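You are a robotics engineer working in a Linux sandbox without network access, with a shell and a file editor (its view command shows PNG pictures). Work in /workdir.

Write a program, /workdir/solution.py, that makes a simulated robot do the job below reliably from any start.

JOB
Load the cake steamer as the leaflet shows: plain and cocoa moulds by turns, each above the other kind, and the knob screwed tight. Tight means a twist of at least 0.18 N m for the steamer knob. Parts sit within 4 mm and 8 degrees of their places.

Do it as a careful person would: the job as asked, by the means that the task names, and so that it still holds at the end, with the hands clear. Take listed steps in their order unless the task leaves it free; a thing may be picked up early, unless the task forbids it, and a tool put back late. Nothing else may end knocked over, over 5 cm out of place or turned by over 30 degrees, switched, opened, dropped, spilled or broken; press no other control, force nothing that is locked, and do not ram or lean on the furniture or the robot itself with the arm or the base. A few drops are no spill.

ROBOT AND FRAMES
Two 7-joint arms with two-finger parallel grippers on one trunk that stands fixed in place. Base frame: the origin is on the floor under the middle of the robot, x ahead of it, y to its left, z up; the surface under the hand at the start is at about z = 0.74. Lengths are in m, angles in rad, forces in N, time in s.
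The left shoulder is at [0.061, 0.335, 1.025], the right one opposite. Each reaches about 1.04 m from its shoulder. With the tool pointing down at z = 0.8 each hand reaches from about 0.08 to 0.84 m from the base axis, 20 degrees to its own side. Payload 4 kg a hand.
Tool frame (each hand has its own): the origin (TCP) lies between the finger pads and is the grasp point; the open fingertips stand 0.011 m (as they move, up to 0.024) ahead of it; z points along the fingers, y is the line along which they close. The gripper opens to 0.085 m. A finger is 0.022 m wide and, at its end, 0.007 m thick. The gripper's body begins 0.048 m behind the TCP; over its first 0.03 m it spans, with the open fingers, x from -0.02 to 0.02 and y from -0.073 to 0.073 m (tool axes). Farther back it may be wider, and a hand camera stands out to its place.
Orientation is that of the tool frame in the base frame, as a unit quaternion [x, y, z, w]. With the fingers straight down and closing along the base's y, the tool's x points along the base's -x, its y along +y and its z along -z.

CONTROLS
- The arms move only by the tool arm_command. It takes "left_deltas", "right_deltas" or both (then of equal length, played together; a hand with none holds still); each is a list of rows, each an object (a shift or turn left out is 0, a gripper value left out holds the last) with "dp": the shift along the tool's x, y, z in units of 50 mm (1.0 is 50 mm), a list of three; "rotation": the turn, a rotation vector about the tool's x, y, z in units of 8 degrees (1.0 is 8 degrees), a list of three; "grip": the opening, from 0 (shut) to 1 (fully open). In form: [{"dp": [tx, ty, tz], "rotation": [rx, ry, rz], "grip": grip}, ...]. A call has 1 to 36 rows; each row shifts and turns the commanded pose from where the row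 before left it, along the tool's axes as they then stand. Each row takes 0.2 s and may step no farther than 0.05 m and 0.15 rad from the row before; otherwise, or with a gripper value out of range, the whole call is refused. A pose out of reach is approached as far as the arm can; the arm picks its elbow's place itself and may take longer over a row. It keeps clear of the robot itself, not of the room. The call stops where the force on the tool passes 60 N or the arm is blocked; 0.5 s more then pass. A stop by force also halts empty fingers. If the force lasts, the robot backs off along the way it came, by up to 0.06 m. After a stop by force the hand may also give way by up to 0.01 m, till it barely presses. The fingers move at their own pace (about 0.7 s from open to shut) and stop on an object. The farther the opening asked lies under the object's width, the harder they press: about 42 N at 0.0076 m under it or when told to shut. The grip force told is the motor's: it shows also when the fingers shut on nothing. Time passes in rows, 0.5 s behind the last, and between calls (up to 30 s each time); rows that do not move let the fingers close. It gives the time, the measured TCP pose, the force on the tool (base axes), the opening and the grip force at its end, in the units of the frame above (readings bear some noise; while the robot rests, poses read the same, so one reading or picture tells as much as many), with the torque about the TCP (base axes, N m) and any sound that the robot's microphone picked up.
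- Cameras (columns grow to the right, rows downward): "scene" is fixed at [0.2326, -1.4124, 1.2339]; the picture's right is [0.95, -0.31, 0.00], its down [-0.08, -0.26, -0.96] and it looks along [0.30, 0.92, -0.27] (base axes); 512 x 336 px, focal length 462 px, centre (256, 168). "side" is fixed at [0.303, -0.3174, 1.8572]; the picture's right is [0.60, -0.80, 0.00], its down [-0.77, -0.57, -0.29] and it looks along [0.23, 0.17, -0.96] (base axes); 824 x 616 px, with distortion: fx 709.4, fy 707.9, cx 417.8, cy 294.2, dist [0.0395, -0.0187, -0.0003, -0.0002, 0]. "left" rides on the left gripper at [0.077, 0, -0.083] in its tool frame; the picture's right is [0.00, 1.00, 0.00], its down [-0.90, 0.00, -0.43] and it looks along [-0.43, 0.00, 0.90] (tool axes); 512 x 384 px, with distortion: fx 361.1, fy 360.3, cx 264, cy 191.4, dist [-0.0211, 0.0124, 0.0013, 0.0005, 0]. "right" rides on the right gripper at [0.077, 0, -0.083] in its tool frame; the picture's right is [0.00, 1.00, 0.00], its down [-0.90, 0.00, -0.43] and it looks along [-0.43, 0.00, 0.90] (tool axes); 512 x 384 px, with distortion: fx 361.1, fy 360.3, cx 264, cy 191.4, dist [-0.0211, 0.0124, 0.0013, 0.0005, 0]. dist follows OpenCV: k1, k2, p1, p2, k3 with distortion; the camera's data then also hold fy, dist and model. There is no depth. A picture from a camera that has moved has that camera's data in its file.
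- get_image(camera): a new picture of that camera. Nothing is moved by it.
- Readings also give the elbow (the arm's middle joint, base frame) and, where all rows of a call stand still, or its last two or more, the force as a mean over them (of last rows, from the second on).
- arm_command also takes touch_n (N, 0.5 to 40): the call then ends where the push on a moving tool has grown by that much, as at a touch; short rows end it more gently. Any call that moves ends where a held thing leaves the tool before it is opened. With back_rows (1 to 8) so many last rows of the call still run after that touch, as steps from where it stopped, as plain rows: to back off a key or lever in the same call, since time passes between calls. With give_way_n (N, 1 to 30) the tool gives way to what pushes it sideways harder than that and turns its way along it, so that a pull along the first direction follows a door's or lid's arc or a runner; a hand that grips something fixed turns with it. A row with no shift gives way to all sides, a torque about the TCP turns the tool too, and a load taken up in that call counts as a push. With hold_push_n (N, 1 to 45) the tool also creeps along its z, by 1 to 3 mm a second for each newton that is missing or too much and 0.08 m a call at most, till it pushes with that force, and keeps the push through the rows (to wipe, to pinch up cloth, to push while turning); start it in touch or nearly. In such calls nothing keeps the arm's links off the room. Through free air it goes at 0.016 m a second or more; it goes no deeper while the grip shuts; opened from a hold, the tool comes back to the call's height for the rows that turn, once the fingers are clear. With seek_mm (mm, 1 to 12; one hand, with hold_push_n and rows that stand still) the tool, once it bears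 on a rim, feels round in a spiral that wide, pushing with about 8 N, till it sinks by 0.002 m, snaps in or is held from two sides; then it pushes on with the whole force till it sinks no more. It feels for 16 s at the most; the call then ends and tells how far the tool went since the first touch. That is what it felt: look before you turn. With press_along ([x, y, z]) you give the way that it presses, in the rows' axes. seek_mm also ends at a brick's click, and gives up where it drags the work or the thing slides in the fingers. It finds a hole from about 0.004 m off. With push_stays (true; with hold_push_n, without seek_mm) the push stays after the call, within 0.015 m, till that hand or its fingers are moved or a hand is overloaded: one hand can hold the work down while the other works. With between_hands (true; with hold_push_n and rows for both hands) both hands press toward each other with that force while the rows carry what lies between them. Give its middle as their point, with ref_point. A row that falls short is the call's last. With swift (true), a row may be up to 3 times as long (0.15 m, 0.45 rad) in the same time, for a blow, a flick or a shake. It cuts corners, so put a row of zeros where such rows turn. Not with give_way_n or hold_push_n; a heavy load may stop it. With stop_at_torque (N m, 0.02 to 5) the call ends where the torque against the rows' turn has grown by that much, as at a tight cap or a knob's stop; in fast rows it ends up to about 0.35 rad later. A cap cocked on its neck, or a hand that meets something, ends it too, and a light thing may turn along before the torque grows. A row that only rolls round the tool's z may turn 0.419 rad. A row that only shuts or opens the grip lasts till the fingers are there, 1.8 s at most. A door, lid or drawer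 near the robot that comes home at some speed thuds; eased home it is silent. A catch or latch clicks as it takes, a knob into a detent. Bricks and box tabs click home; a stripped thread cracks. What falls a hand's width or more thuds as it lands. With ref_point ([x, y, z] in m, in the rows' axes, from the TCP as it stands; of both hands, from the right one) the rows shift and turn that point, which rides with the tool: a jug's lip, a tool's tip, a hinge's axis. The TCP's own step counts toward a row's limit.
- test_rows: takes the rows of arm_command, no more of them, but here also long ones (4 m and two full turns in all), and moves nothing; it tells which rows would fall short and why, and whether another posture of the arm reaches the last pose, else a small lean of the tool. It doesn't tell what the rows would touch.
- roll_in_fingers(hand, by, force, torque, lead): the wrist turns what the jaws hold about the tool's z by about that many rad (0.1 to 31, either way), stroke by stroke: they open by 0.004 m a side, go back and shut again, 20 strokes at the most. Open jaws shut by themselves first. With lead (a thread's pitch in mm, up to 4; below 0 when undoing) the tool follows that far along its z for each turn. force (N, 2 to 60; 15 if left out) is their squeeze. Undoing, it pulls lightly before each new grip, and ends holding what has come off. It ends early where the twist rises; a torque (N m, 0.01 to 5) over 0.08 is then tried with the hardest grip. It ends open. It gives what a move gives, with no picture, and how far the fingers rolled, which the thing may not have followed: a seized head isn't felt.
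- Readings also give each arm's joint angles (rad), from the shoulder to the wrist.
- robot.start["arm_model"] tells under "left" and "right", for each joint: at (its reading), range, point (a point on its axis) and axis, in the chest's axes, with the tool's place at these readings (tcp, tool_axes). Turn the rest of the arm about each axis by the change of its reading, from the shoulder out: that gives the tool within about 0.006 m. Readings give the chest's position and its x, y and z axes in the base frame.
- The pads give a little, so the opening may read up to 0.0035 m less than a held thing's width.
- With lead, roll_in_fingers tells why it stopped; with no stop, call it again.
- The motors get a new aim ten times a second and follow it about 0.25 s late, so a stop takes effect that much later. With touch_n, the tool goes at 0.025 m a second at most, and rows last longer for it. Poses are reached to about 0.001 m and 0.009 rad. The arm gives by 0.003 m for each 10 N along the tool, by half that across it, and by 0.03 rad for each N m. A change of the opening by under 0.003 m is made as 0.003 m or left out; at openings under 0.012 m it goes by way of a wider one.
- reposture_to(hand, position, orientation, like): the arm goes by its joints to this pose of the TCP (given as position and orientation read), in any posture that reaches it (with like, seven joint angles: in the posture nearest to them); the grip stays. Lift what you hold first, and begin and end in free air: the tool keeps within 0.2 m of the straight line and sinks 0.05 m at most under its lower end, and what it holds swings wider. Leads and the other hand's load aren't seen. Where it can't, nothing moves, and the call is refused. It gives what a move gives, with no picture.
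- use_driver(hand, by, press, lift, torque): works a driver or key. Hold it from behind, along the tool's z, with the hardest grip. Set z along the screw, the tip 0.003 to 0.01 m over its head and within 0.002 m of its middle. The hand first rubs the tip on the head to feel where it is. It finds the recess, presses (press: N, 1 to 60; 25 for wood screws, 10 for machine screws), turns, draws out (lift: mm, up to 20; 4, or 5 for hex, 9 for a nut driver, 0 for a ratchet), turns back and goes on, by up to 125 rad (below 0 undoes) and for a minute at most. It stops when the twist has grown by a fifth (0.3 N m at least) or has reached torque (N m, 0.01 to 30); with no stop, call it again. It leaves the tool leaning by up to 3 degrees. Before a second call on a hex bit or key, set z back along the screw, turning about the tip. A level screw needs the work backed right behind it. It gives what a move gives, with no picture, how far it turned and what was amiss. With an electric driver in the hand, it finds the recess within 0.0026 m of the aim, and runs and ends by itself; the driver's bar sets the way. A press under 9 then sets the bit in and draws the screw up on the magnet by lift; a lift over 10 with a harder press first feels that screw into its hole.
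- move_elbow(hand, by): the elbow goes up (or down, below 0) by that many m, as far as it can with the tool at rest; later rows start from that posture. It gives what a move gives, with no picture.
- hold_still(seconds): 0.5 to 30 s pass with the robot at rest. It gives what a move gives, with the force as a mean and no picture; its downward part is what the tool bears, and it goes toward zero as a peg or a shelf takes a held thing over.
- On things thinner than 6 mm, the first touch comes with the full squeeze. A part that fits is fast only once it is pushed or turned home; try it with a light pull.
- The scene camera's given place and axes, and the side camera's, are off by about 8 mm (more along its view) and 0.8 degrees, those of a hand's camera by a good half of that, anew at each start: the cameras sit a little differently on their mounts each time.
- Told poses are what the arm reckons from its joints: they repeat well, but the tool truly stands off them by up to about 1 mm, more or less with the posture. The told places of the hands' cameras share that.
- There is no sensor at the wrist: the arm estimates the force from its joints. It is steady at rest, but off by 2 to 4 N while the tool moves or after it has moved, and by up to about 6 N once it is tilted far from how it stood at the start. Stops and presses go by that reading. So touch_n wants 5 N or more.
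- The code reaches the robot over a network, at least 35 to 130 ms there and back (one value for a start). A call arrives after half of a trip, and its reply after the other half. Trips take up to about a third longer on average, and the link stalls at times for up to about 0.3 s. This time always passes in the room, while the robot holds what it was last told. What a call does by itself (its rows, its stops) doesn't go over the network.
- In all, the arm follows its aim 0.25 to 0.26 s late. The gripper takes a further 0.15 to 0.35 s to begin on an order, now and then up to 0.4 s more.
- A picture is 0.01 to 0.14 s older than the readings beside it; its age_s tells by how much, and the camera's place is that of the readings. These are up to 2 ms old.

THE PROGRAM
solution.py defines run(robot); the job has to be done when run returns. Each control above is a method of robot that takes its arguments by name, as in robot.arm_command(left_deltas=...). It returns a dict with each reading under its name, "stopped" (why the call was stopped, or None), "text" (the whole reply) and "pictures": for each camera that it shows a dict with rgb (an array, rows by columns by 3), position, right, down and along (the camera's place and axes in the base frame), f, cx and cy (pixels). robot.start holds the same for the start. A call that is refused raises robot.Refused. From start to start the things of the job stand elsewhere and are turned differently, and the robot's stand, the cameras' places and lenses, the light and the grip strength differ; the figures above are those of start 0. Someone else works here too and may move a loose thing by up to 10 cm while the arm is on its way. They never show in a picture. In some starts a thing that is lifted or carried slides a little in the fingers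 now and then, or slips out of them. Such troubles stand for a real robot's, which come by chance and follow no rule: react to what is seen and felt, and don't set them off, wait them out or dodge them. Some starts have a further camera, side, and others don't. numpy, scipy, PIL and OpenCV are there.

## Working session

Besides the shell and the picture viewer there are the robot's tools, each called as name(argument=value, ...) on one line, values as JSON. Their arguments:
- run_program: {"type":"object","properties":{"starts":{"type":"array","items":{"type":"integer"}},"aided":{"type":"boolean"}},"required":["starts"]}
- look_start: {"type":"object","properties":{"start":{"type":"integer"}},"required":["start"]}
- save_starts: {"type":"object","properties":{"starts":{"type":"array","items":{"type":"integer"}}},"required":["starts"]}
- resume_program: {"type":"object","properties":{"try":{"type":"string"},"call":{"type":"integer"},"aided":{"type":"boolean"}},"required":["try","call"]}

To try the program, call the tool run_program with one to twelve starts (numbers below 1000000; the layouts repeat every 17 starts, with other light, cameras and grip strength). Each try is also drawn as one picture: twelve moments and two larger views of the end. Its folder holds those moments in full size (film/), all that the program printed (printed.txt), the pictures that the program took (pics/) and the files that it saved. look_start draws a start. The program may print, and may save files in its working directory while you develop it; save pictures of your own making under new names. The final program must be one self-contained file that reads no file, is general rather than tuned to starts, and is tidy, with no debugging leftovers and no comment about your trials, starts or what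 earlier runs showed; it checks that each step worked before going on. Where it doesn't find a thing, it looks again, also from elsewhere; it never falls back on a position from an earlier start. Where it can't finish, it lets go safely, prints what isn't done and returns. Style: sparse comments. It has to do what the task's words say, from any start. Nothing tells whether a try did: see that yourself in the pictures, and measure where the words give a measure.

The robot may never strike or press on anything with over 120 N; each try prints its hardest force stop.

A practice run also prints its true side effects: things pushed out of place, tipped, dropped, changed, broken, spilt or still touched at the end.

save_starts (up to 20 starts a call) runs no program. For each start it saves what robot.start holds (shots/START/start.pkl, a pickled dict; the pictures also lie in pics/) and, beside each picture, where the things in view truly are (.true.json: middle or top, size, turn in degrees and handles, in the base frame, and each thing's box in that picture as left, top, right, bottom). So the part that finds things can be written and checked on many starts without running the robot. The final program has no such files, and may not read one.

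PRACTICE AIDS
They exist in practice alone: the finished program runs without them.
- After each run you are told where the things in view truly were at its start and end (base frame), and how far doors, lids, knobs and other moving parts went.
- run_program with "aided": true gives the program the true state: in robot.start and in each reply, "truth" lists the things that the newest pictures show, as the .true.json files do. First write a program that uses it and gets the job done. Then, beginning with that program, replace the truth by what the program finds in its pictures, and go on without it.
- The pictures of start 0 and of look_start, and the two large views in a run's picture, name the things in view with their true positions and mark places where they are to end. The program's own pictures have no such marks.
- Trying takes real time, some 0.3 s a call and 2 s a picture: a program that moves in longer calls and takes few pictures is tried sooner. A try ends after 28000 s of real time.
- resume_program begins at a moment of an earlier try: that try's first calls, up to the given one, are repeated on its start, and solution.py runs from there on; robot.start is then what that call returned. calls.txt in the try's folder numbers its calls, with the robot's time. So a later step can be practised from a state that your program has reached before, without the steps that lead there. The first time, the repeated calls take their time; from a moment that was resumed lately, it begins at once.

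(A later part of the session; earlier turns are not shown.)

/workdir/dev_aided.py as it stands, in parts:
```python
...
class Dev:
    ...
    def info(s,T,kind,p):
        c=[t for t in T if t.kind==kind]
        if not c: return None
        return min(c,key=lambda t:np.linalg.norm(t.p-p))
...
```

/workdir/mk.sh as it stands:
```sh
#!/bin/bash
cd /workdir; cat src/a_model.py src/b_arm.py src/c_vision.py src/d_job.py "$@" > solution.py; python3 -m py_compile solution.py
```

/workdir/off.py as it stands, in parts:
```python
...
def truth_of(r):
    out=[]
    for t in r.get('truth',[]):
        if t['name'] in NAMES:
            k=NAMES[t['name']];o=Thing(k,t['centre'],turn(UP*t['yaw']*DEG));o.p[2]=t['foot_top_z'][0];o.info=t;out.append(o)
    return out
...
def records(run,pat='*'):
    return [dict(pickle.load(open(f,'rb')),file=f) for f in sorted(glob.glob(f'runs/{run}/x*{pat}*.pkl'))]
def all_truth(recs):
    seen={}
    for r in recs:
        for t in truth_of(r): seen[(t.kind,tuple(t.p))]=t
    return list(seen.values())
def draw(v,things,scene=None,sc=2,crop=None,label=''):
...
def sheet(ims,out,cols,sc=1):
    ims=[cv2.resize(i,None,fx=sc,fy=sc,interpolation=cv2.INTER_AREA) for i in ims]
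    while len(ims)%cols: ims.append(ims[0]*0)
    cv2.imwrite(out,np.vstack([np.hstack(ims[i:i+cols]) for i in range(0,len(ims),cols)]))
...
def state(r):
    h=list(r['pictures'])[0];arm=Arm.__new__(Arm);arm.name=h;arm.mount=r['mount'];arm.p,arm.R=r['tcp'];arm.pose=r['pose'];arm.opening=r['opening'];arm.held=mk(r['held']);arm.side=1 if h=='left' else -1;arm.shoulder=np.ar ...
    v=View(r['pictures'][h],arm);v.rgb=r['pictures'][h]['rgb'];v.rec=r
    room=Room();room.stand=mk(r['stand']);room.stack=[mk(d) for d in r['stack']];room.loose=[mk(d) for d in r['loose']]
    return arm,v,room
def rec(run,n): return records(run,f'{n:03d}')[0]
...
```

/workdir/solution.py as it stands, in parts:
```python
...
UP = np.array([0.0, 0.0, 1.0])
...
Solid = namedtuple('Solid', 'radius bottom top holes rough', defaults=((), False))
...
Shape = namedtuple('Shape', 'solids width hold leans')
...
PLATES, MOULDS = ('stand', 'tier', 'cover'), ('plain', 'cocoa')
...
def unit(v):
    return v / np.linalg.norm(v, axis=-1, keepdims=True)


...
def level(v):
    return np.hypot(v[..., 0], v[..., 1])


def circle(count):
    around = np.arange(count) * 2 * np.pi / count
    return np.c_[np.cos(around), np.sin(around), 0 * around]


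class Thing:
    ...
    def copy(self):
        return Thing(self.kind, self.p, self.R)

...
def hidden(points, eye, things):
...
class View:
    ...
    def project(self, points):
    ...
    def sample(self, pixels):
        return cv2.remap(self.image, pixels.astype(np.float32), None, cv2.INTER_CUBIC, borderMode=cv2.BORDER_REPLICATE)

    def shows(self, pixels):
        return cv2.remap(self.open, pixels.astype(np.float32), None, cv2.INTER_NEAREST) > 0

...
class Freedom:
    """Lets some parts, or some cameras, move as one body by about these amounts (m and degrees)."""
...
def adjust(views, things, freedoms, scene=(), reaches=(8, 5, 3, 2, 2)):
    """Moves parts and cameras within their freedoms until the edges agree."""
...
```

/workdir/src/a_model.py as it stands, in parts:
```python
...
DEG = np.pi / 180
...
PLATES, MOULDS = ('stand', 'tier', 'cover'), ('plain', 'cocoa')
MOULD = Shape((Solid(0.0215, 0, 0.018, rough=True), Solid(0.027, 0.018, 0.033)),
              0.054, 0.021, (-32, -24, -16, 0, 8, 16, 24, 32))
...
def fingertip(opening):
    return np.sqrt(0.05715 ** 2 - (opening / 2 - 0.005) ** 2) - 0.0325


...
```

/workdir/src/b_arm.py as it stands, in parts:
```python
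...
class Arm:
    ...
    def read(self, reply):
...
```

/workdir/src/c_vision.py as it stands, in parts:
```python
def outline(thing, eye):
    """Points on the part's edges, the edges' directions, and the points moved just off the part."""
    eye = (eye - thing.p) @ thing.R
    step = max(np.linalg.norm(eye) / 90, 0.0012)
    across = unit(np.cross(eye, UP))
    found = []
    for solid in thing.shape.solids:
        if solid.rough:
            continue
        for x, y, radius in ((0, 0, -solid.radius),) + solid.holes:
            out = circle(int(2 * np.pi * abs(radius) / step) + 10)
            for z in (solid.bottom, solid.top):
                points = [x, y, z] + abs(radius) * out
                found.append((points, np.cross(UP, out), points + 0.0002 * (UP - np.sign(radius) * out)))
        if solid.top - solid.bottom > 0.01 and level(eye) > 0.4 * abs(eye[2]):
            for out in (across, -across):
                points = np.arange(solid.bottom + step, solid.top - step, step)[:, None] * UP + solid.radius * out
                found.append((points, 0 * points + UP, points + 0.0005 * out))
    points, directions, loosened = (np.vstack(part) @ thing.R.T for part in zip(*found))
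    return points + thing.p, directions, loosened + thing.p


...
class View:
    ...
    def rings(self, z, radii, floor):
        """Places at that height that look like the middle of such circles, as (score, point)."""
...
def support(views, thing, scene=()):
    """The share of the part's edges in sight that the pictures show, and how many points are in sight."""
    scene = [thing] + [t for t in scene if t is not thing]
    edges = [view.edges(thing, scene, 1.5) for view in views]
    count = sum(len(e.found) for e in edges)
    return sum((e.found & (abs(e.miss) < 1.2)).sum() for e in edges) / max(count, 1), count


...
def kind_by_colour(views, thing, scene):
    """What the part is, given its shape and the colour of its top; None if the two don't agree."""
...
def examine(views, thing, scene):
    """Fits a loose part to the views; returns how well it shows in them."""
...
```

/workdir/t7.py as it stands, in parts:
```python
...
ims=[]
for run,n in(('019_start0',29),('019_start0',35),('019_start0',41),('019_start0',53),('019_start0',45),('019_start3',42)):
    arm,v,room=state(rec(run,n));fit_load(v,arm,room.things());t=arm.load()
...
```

View /workdir/v/a.jpg

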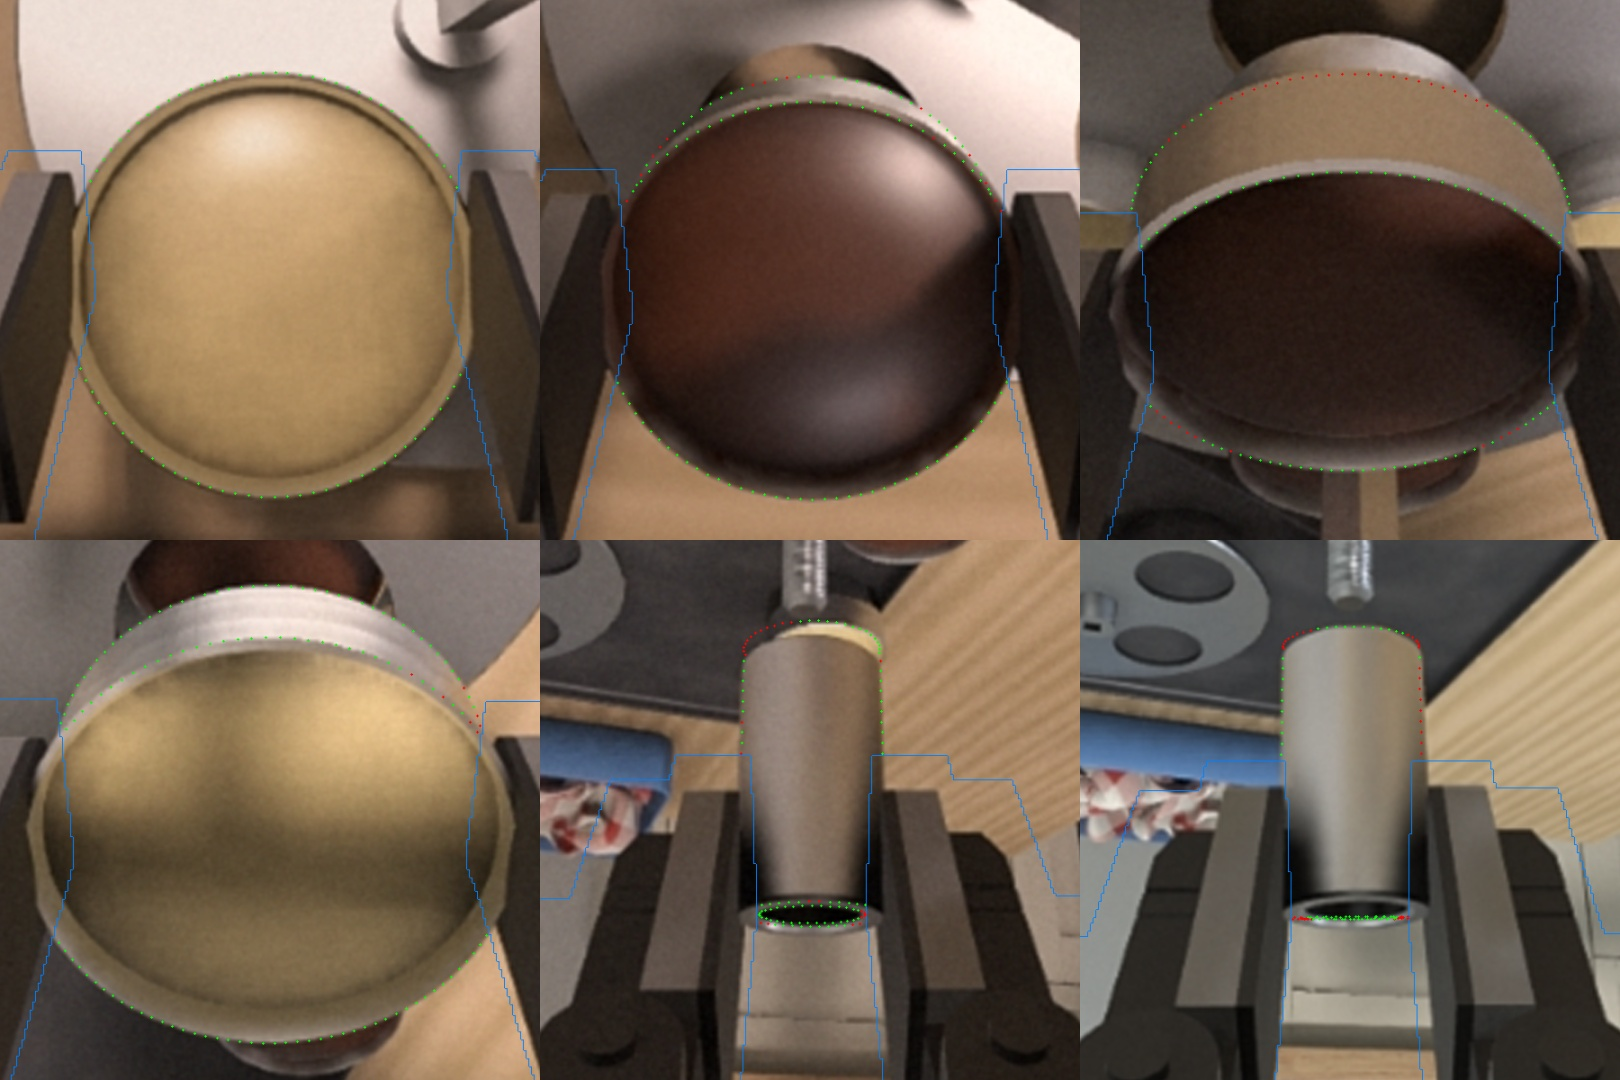

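```bash
cd /workdir && cat > t8.py <<'E'
from off import *
# accumulate edge strength over (r,z) for moulds, in the sectors facing / beside / away from the camera
rs=np.arange(.0235,.0295,.0001);zs=np.arange(.014,.037,.0002);acc={};items=[]
for run in('019_start0','019_start3'):
    for r in records(run):
        if r['tag'] not in('pick','place','fill'): continue
        arm,v,room=state(r);T=truth_of(r)
        for t in T:
            if t.kind in MOULDS and t.info['tilt']==0:
                u=v.project(t.p+UP*.03);d=np.linalg.norm(t.p+UP*.03-v.p)
                if 70<u[0]<440 and 60<u[1]<330 and d<.24: items.append((v,t,T))
print(len(items))
import solution
def shape(R,zb,zt,ri,Rb,z0):
    return Shape((Solid(.0215,0,z0,rough=True),Solid(Rb,z0,zb),Solid(R,zb,zt,((0,0,ri),) if ri else ())),.054,.021,())
rows=[]
for v,t,T in items:
    t=t.copy();sc=[q for q in T if level(q.p-t.p)>.01 or abs(q.p[2]-t.p[2])>.001];t.shape=Shape((Solid(.027,.018,.032,rough=True),Solid(.0276,.032,.0322)),.054,.021,())
    adjust([v],[t],[Freedom([t],(.001,.001,0))],sc,reaches=(4,3,2))
    to=unit((v.p-t.p)*[1,1,0]);el=np.degrees(np.arctan2(level(v.p-t.p),v.p[2]-t.p[2]-.03));c=circle(90);cosang=c@to
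    vis=~hidden(t.p+c*.029+UP*.034,v.p,sc)
    for name,m in(('near',cosang>.7),('side',abs(cosang)<.35),('far',cosang<-.7)):
        cc=c[m&vis]
        if len(cc)<8: continue
        P=t.p+cc[None,None]*rs[:,None,None,None]+UP*zs[None,:,None,None]
        px=v.project(P).reshape(len(rs),-1,2);p2=v.project(P+cc*1e-4).reshape(len(rs),-1,2);n=unit(p2-px)
        g=np.linalg.norm(v.sample(px+.5*n)-v.sample(px-.5*n),axis=2);ok=v.shows(px);g=np.sqrt(g)*ok
        g=g.reshape(len(rs),len(zs),-1).sum(2)/np.maximum(ok.reshape(len(rs),len(zs),-1).sum(2),1)
        if ok.mean()>.5: acc.setdefault((name,'top' if el<15 else 'mid' if el<32 else 'low'),[]).append(g)
ims=[]
for e in('top','mid','low'):
  for n in('near','side','far'):
    g=np.mean(acc[n,e],0);g=((g-g.min())/(g.max()-g.min())*255).astype(np.uint8).T[::-1]
    im=cv2.applyColorMap(cv2.resize(g,None,fx=6,fy=3,interpolation=1),cv2.COLORMAP_VIRIDIS)
    for r in range(24,30): x=int((r-23.5)*60+3);cv2.line(im,(x,0),(x,6),(255,255,255));cv2.putText(im,str(r),(x-8,18),0,.4,(255,255,255))
    for z in range(16,37,2): y=int((len(zs)-1-(z-14)*5)*3+1);cv2.line(im,(0,y),(6,y),(255,255,255));cv2.putText(im,str(z),(8,y+4),0,.4,(255,255,255))
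    cv2.putText(im,f'{n} {e} {len(acc[n,e])}',(200,330),0,.6,(255,255,255));ims.append(im)
sheet(ims,'v/a.jpg',3)
E
python3 t8.py
```

```text
77
```

View /workdir/v/a.jpg

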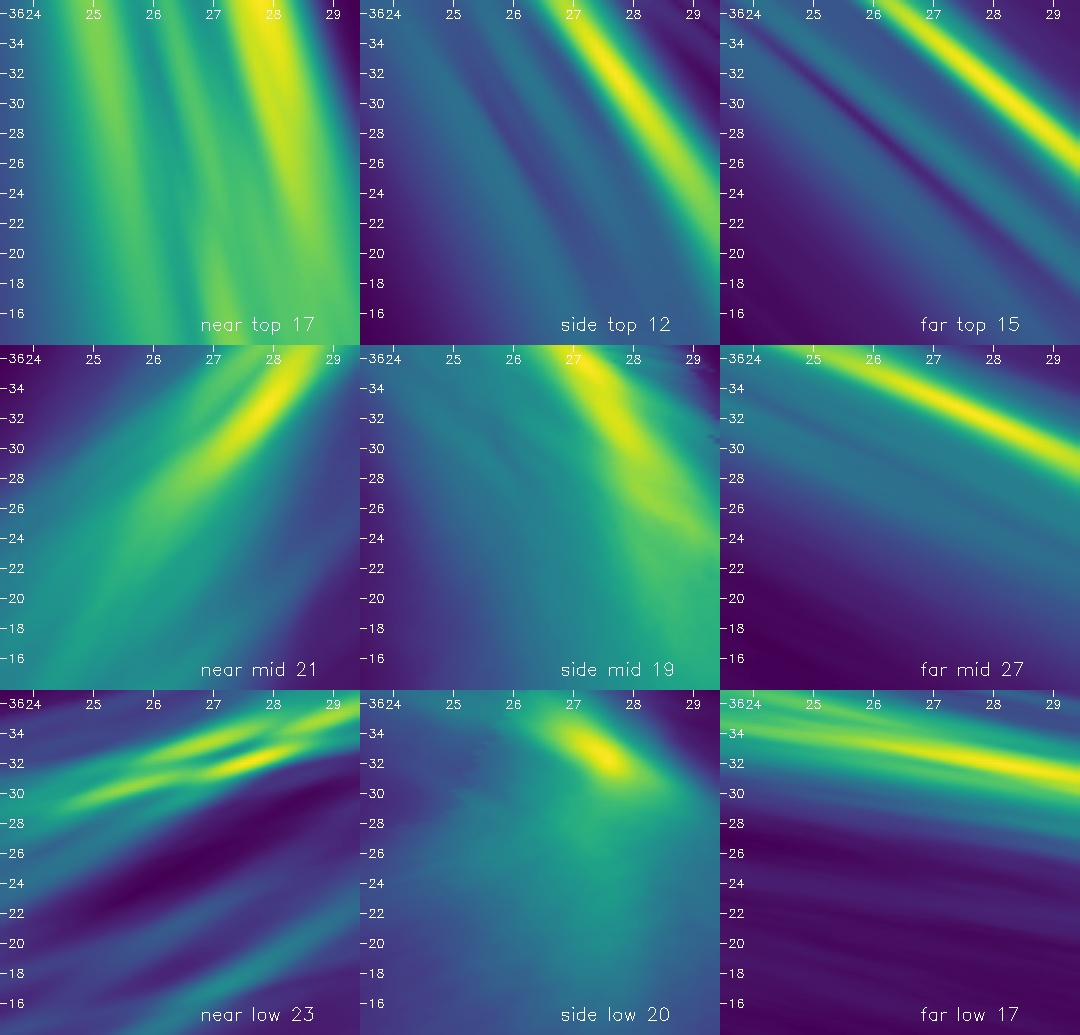

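```bash
cd /workdir && python3 - <<'E'
a=open('src/a_model.py').read()
a=a.replace("MOULD = Shape((Solid(0.0215, 0, 0.018, rough=True), Solid(0.027, 0.018, 0.033)),","MOULD = Shape((Solid(0.0215, 0, 0.018, rough=True), Solid(0.027, 0.018, 0.032), Solid(0.0276, 0.032, 0.0323)),")
open('src/a_model.py','w').write(a)
c=open('src/c_vision.py').read()
c=c.replace("for z in (solid.bottom, solid.top):\n                points","for z in (solid.bottom, solid.top) if solid.top - solid.bottom > 0.001 else (solid.top,):\n                points")
open('src/c_vision.py','w').write(c)
E
./mk.sh; cat > t9.py <<'E'
from off import *
run='019_start0';R=records(run);T=all_truth(R[:27]);ims=[]
V=[state(r)[1] for r in R[:27] if r['tag']=='look_at' and 'right' in r['pictures']][-8:]
sp=[t for t in T if t.kind=='spacer' and t.p[1]<-.2][0]
for v in V:
    print([(round(float(s),2),np.round((p-sp.p)*1e3,1)) for s,p in v.rings(.776,[.0088,.0062],.2) if level(p-sp.p)<.006],support([v],sp),kind_by_colour([v],sp,[]))
    ims.append(draw(v,T,sc=2))
t=sp.copy();print(examine([v for v in V if level(v.p-t.p)<.3],t,[]),t.p-sp.p)
sheet(ims[:6],'v/a.jpg',3,.55)
E
python3 t9.py
```

```text
[(0.97, array([-1.5, -1.5, 32. ]))] (np.float64(0.7936507936507936), 63) spacer
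[(0.92, array([-1.3,  0.2, 32. ]))] (np.float64(0.373134328358209), 67) spacer
[(0.9, array([-3.4,  2.5, 32. ]))] (np.float64(0.323943661971831), 71) spacer
[] (np.float64(0.034482758620689655), 29) None
[] (np.float64(0.0), 0) None
[] (np.float64(0.0), 0) None
[(0.95, array([ 1.6,  2.6, 32. ]))] (np.float64(0.38571428571428573), 70) spacer
[] (np.float64(0.0), 0) None
0.5723684210526315 [-0.00076207  0.00037493  0.00148418]
```

View /workdir/v/a.jpg

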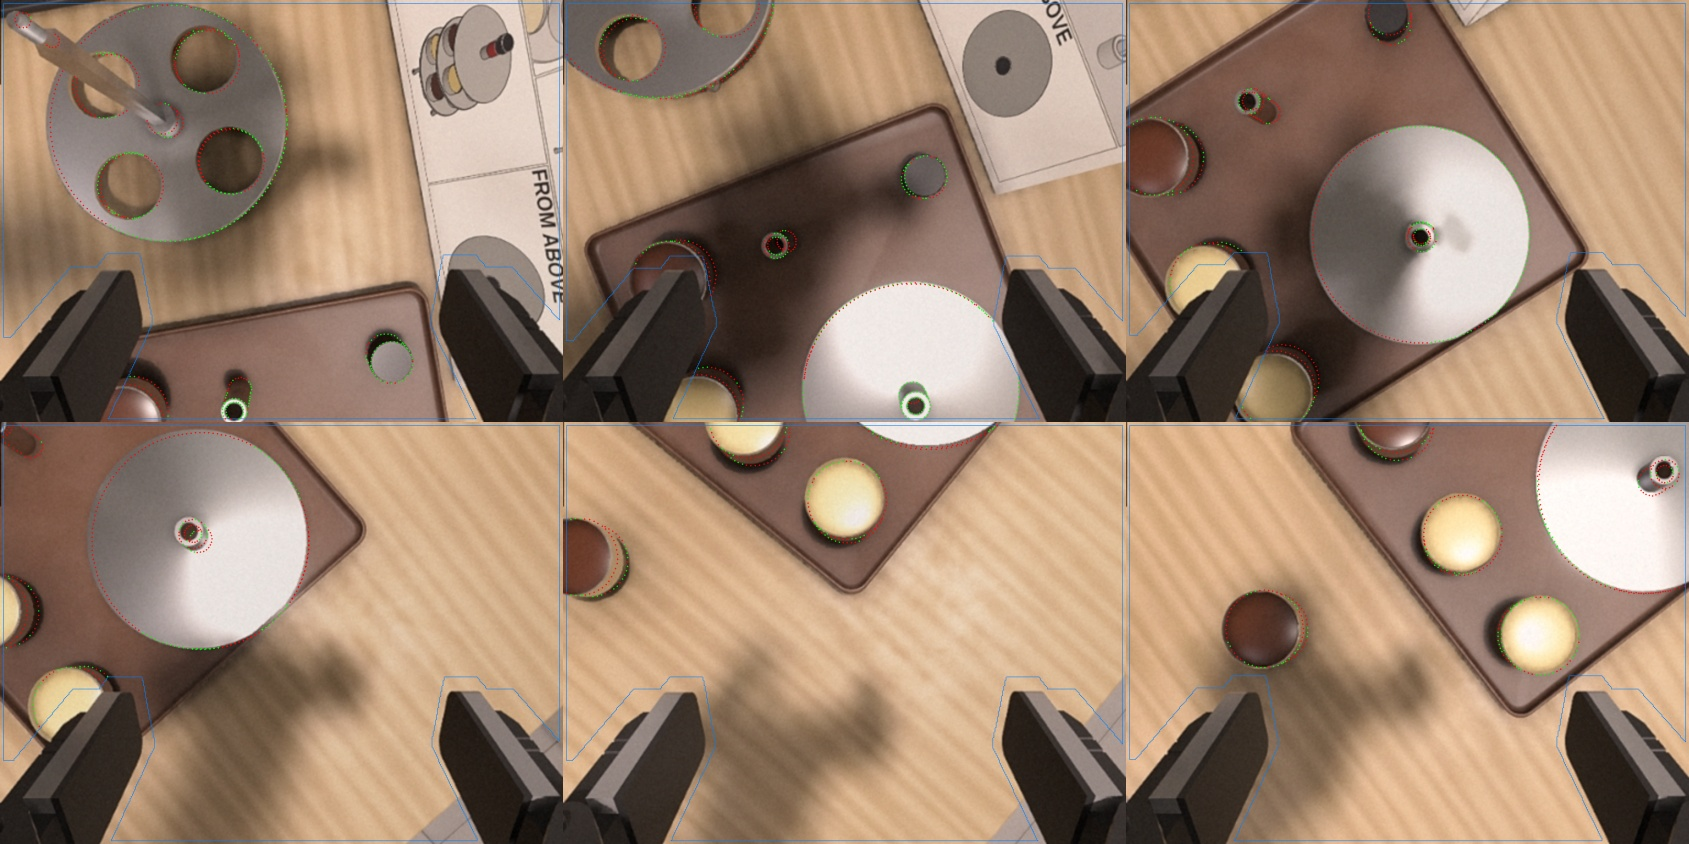

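```bash
cd /workdir && cat > t10.py <<'E'
from off import *
np.set_printoptions(suppress=True,linewidth=160,precision=2)
for run in('019_start0','019_start3'):
  R=records(run);T=all_truth(R[:27])
  for h in('left','right'):
    RR=[r for r in R[:27] if h in r['pictures']];mount=RR[-1]['mount']
    V=[]
    for r in RR: r['mount']=mount;V.append(state(r)[1])
    V=V[-13:];TT=[t.copy() for t in T]
    m=Freedom(V,.003,.3);sl=[Freedom([v],.0005,.05) for v in V]
    adjust(V,TT,[m]+sl+[Freedom([t],(.0003,.0003,.0001),(0,0,.3)) for t in TT],reaches=(5,4,3,2,2))
    print(run,h,'mount',mount[:3]*1e3,mount[3:]/DEG,'change',(m.moved*m.scale)[:3]*1e3,(m.moved*m.scale)[3:]/DEG)
    for v,s in zip(V,sl):
        d=s.moved*s.scale;e=v.R@(d[:3]+np.cross(d[3:],[0,0,.3]));print('   ',v.rec['pose'][:3],np.round(v.rec['pose'][3:]/DEG),'err at .3m (world)',e*1e3,'rot',v.R@d[3:]/DEG)
E
python3 t10.py
```

```text
019_start0 left mount [ 1.15 -1.45 -7.32] [-0.19 -0.09 -0.02] change [0.07 0.22 0.66] [ 0.06 -0.06  0.2 ]
    [ 0.57 -0.13  0.94] [-9.  9.] err at .3m (world) [ 0.38 -0.35  0.5 ] rot [-0.03 -0.02  0.01]
    [ 0.57 -0.14  0.94] [ 1. 10.] err at .3m (world) [ 0.02 -0.31 -0.6 ] rot [ 0.01  0.   -0.03]
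    [ 0.65 -0.11  0.99] [ 91. -25.] err at .3m (world) [-0.2  -0.05  0.71] rot [0.   0.01 0.  ]
    [ 0.62 -0.12  0.99] [141. -25.] err at .3m (world) [-0.07 -0.49  0.03] rot [-0.02  0.02 -0.  ]
    [ 0.61 -0.14  0.99] [181. -25.] err at .3m (world) [ 0.1  -0.7   0.04] rot [-0.04  0.01  0.06]
    [ 0.71 -0.04  0.95] [108. -25.] err at .3m (world) [ 0.24 -0.07 -0.15] rot [-0.03  0.01 -0.02]
    [0.72 0.09 0.95] [ 87. -25.] err at .3m (world) [-0.12 -0.71 -0.63] rot [-0.05 -0.01 -0.07]
    [0.72 0.22 0.95] [ 97. -25.] err at .3m (world) [ 0.59 -0.08  0.17] rot [-0.01 -0.04 -0.  ]
    [0.71 0.34 0.95] [107. -25.] err at .3m (world) [ 0.12 -0.21  0.27] rot [-0.02 -0.01  0.  ]
    [0.49 0.34 0.95] [106. -25.] err at .3m (world) [0.79 0.56 0.44] rot [ 0.01 -0.05  0.  ]
    [0.5  0.22 0.95] [ 91. -25.] err at .3m (world) [-0.44  0.81 -0.14] rot [0.04 0.01 0.02]
    [0.51 0.09 0.95] [ 77. -25.] err at .3m (world) [ 0.21  0.64 -0.31] rot [ 0.04 -0.01  0.04]
    [ 0.51 -0.04  0.95] [ 67. -25.] err at .3m (world) [-0.72 -0.22 -0.12] rot [-0.01  0.03 -0.04]
019_start0 right mount [0.04 5.76 4.94] [-0.08  0.35 -0.07] change [ 1.04 -0.63  2.56] [-0.17 -0.03  0.38]
    [ 0.57 -0.13  0.94] [-12.  10.] err at .3m (world) [ 0.17 -1.53  0.06] rot [-0.09 -0.02  0.  ]
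    [ 0.62 -0.07  0.94] [-72.  10.] err at .3m (world) [-0.16  0.22  0.95] rot [-0.   -0.03 -0.04]
    [ 0.65 -0.18  0.99] [-92. -25.] err at .3m (world) [ 0.35 -0.71  0.22] rot [-0.02 -0.   -0.01]
    [ 0.62 -0.15  0.99] [-162.  -25.] err at .3m (world) [ 1.84 -0.35  0.09] rot [-0.   -0.08 -0.06]
    [ 0.63 -0.12  0.99] [-232.  -25.] err at .3m (world) [ 2.55 -0.25  0.72] rot [-0.   -0.12  0.01]
    [ 0.72 -0.25  0.95] [-100.  -25.] err at .3m (world) [-0.04 -0.23 -0.47] rot [-0.04 -0.01  0.02]
    [ 0.71 -0.37  0.95] [-111.  -25.] err at .3m (world) [ 0.1 -0.6 -0.2] rot [-0.02 -0.01 -0.01]
    [ 0.7  -0.5   0.95] [-122.  -25.] err at .3m (world) [ 0.7   0.25 -0.37] rot [ 0.01 -0.03  0.01]
    [ 0.7  -0.62  0.95] [-131.  -25.] err at .3m (world) [-0.24 -0.74 -0.96] rot [-0.04 -0.01  0.04]
    [ 0.48 -0.61  0.95] [-141.  -25.] err at .3m (world) [-0.25 -0.56 -0.2 ] rot [-0.02  0.01 -0.  ]
    [ 0.48 -0.5   0.95] [-128.  -25.] err at .3m (world) [ 0.16 -0.3   0.04] rot [-0.02 -0.01  0.  ]
    [ 0.49 -0.37  0.95] [-111.  -25.] err at .3m (world) [ 0.07 -1.    0.03] rot [-0.04 -0.   -0.02]
    [ 0.5  -0.25  0.95] [-94. -25.] err at .3m (world) [0.12 0.52 0.35] rot [ 0.02 -0.01  0.01]
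019_start3 left mount [-0.32  0.41 -2.27] [ 0.05 -0.06 -0.23] change [0.61 0.05 0.53] [ 0.   -0.14  0.17]
    [ 0.57 -0.07  0.94] [-5. 10.] err at .3m (world) [ 0.72 -0.14  0.53] rot [-0.02 -0.03  0.01]
    [ 0.58 -0.11  0.94] [25. 10.] err at .3m (world) [ 0.33  0.03 -0.03] rot [-0.01 -0.01  0.02]
    [ 0.65 -0.04  0.99] [ 85. -25.] err at .3m (world) [ 0.21 -0.14  0.21] rot [ 0.01 -0.01 -0.01]
    [ 0.62 -0.06  0.99] [145. -25.] err at .3m (world) [ 0.61 -0.3   0.03] rot [-0.02 -0.02  0.02]
    [ 0.62 -0.09  0.99] [205. -25.] err at .3m (world) [ 0.59 -0.26  0.31] rot [-0.03 -0.02 -0.01]
    [0.72 0.03 0.95] [ 93. -25.] err at .3m (world) [ 0.29 -0.14  0.17] rot [-0.02 -0.01  0.01]
    [0.72 0.16 0.95] [ 92. -25.] err at .3m (world) [-0.06 -0.07 -0.49] rot [-0.   -0.01 -0.03]
    [0.71 0.29 0.95] [103. -25.] err at .3m (world) [-0.11 -0.2   0.03] rot [-0.   -0.   -0.02]
    [0.71 0.4  0.95] [113. -25.] err at .3m (world) [0.35 0.13 0.53] rot [-0.01 -0.01 -0.  ]
    [0.49 0.4  0.95] [115. -25.] err at .3m (world) [-0.01  0.58 -0.05] rot [ 0.02 -0.   -0.02]
    [0.49 0.29 0.95] [ 99. -25.] err at .3m (world) [-0.33  0.27 -0.19] rot [0.02 0.01 0.01]
    [0.5  0.16 0.95] [ 85. -25.] err at .3m (world) [ 0.03 -0.02 -0.13] rot [ 0.01 -0.01  0.02]
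    [0.51 0.03 0.95] [ 72. -25.] err at .3m (world) [-0.52 -0.2  -0.25] rot [-0.02  0.02 -0.02]
019_start3 right mount [2.22 1.04 9.43] [0.22 0.45 0.14] change [-1.17 -0.25  0.93] [-0.09  0.22 -0.02]
    [ 0.57 -0.07  0.94] [-6. 10.] err at .3m (world) [-0.   -0.21  0.2 ] rot [-0.03 -0.01  0.01]
    [ 0.62 -0.    0.94] [-66.  10.] err at .3m (world) [-0.24  0.02  0.67] rot [-0.02 -0.01 -0.03]
    [ 0.65 -0.11  1.  ] [-86. -25.] err at .3m (world) [-0.55  0.63  0.51] rot [0.03 0.04 0.03]
    [ 0.62 -0.09  0.99] [-157.  -25.] err at .3m (world) [ 0.33 -0.39  0.6 ] rot [-0.   -0.01 -0.03]
    [ 0.63 -0.05  0.99] [-226.  -25.] err at .3m (world) [0.03 0.12 0.24] rot [ 0.02  0.01 -0.01]
    [ 0.72 -0.18  0.95] [-94. -25.] err at .3m (world) [ 0.07 -0.09 -0.28] rot [-0.01 -0.01  0.03]
    [ 0.71 -0.31  0.95] [-105.  -25.] err at .3m (world) [ 0.03 -0.15 -0.06] rot [-0.   -0.01 -0.05]
    [ 0.71 -0.44  0.95] [-116.  -25.] err at .3m (world) [ 0.14  0.27 -0.6 ] rot [ 0.01 -0.02  0.01]
    [ 0.7  -0.55  0.95] [-126.  -25.] err at .3m (world) [ 0.19  0.83 -0.38] rot [ 0.04 -0.02  0.01]
    [ 0.48 -0.55  0.95] [-134.  -25.] err at .3m (world) [ 0.07 -0.51 -0.16] rot [-0.02 -0.    0.01]
    [ 0.48 -0.43  0.95] [-120.  -25.] err at .3m (world) [ 0.35 -0.32 -0.54] rot [-0.02 -0.02  0.04]
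    [ 0.49 -0.31  0.95] [-102.  -25.] err at .3m (world) [-0.16 -0.06 -0.01] rot [ 0.    0.01 -0.03]
    [ 0.5  -0.18  0.95] [-87. -25.] err at .3m (world) [ 0.06 -0.68 -0.08] rot [-0.02 -0.   -0.01]
```

```bash
cd /workdir && cat > t11.py <<'E'
from off import *
ims=[]
for run,n in(('019_start3',13),('019_start3',24),('019_start0',24)):
    r=rec(run,n);arm,v,room=state(r);sc=4
    im=cv2.resize((255*(v.rgb[...,::-1]/255.)**.6).astype(np.uint8),None,fx=sc,fy=sc,interpolation=cv2.INTER_CUBIC)
    w=arm.opening/2;tip=fingertip(arm.opening)
    for s in(1,-1):
        for x in(.011,-.011):
            for y in(w,w+.007):
                for z in(tip,tip-.0375):
                    u=v.project(arm.p+arm.R@[x,s*y,z]);cv2.circle(im,tuple(np.round((u+.5)*sc-.5).astype(int).tolist()),3,(0,255,0),-1)
    ims+=[im[220*sc:,:170*sc],im[220*sc:,-170*sc:]]
sheet(ims[:4],'v/a.jpg',2,1)
E
python3 t11.py
```

```text
(no output)
```

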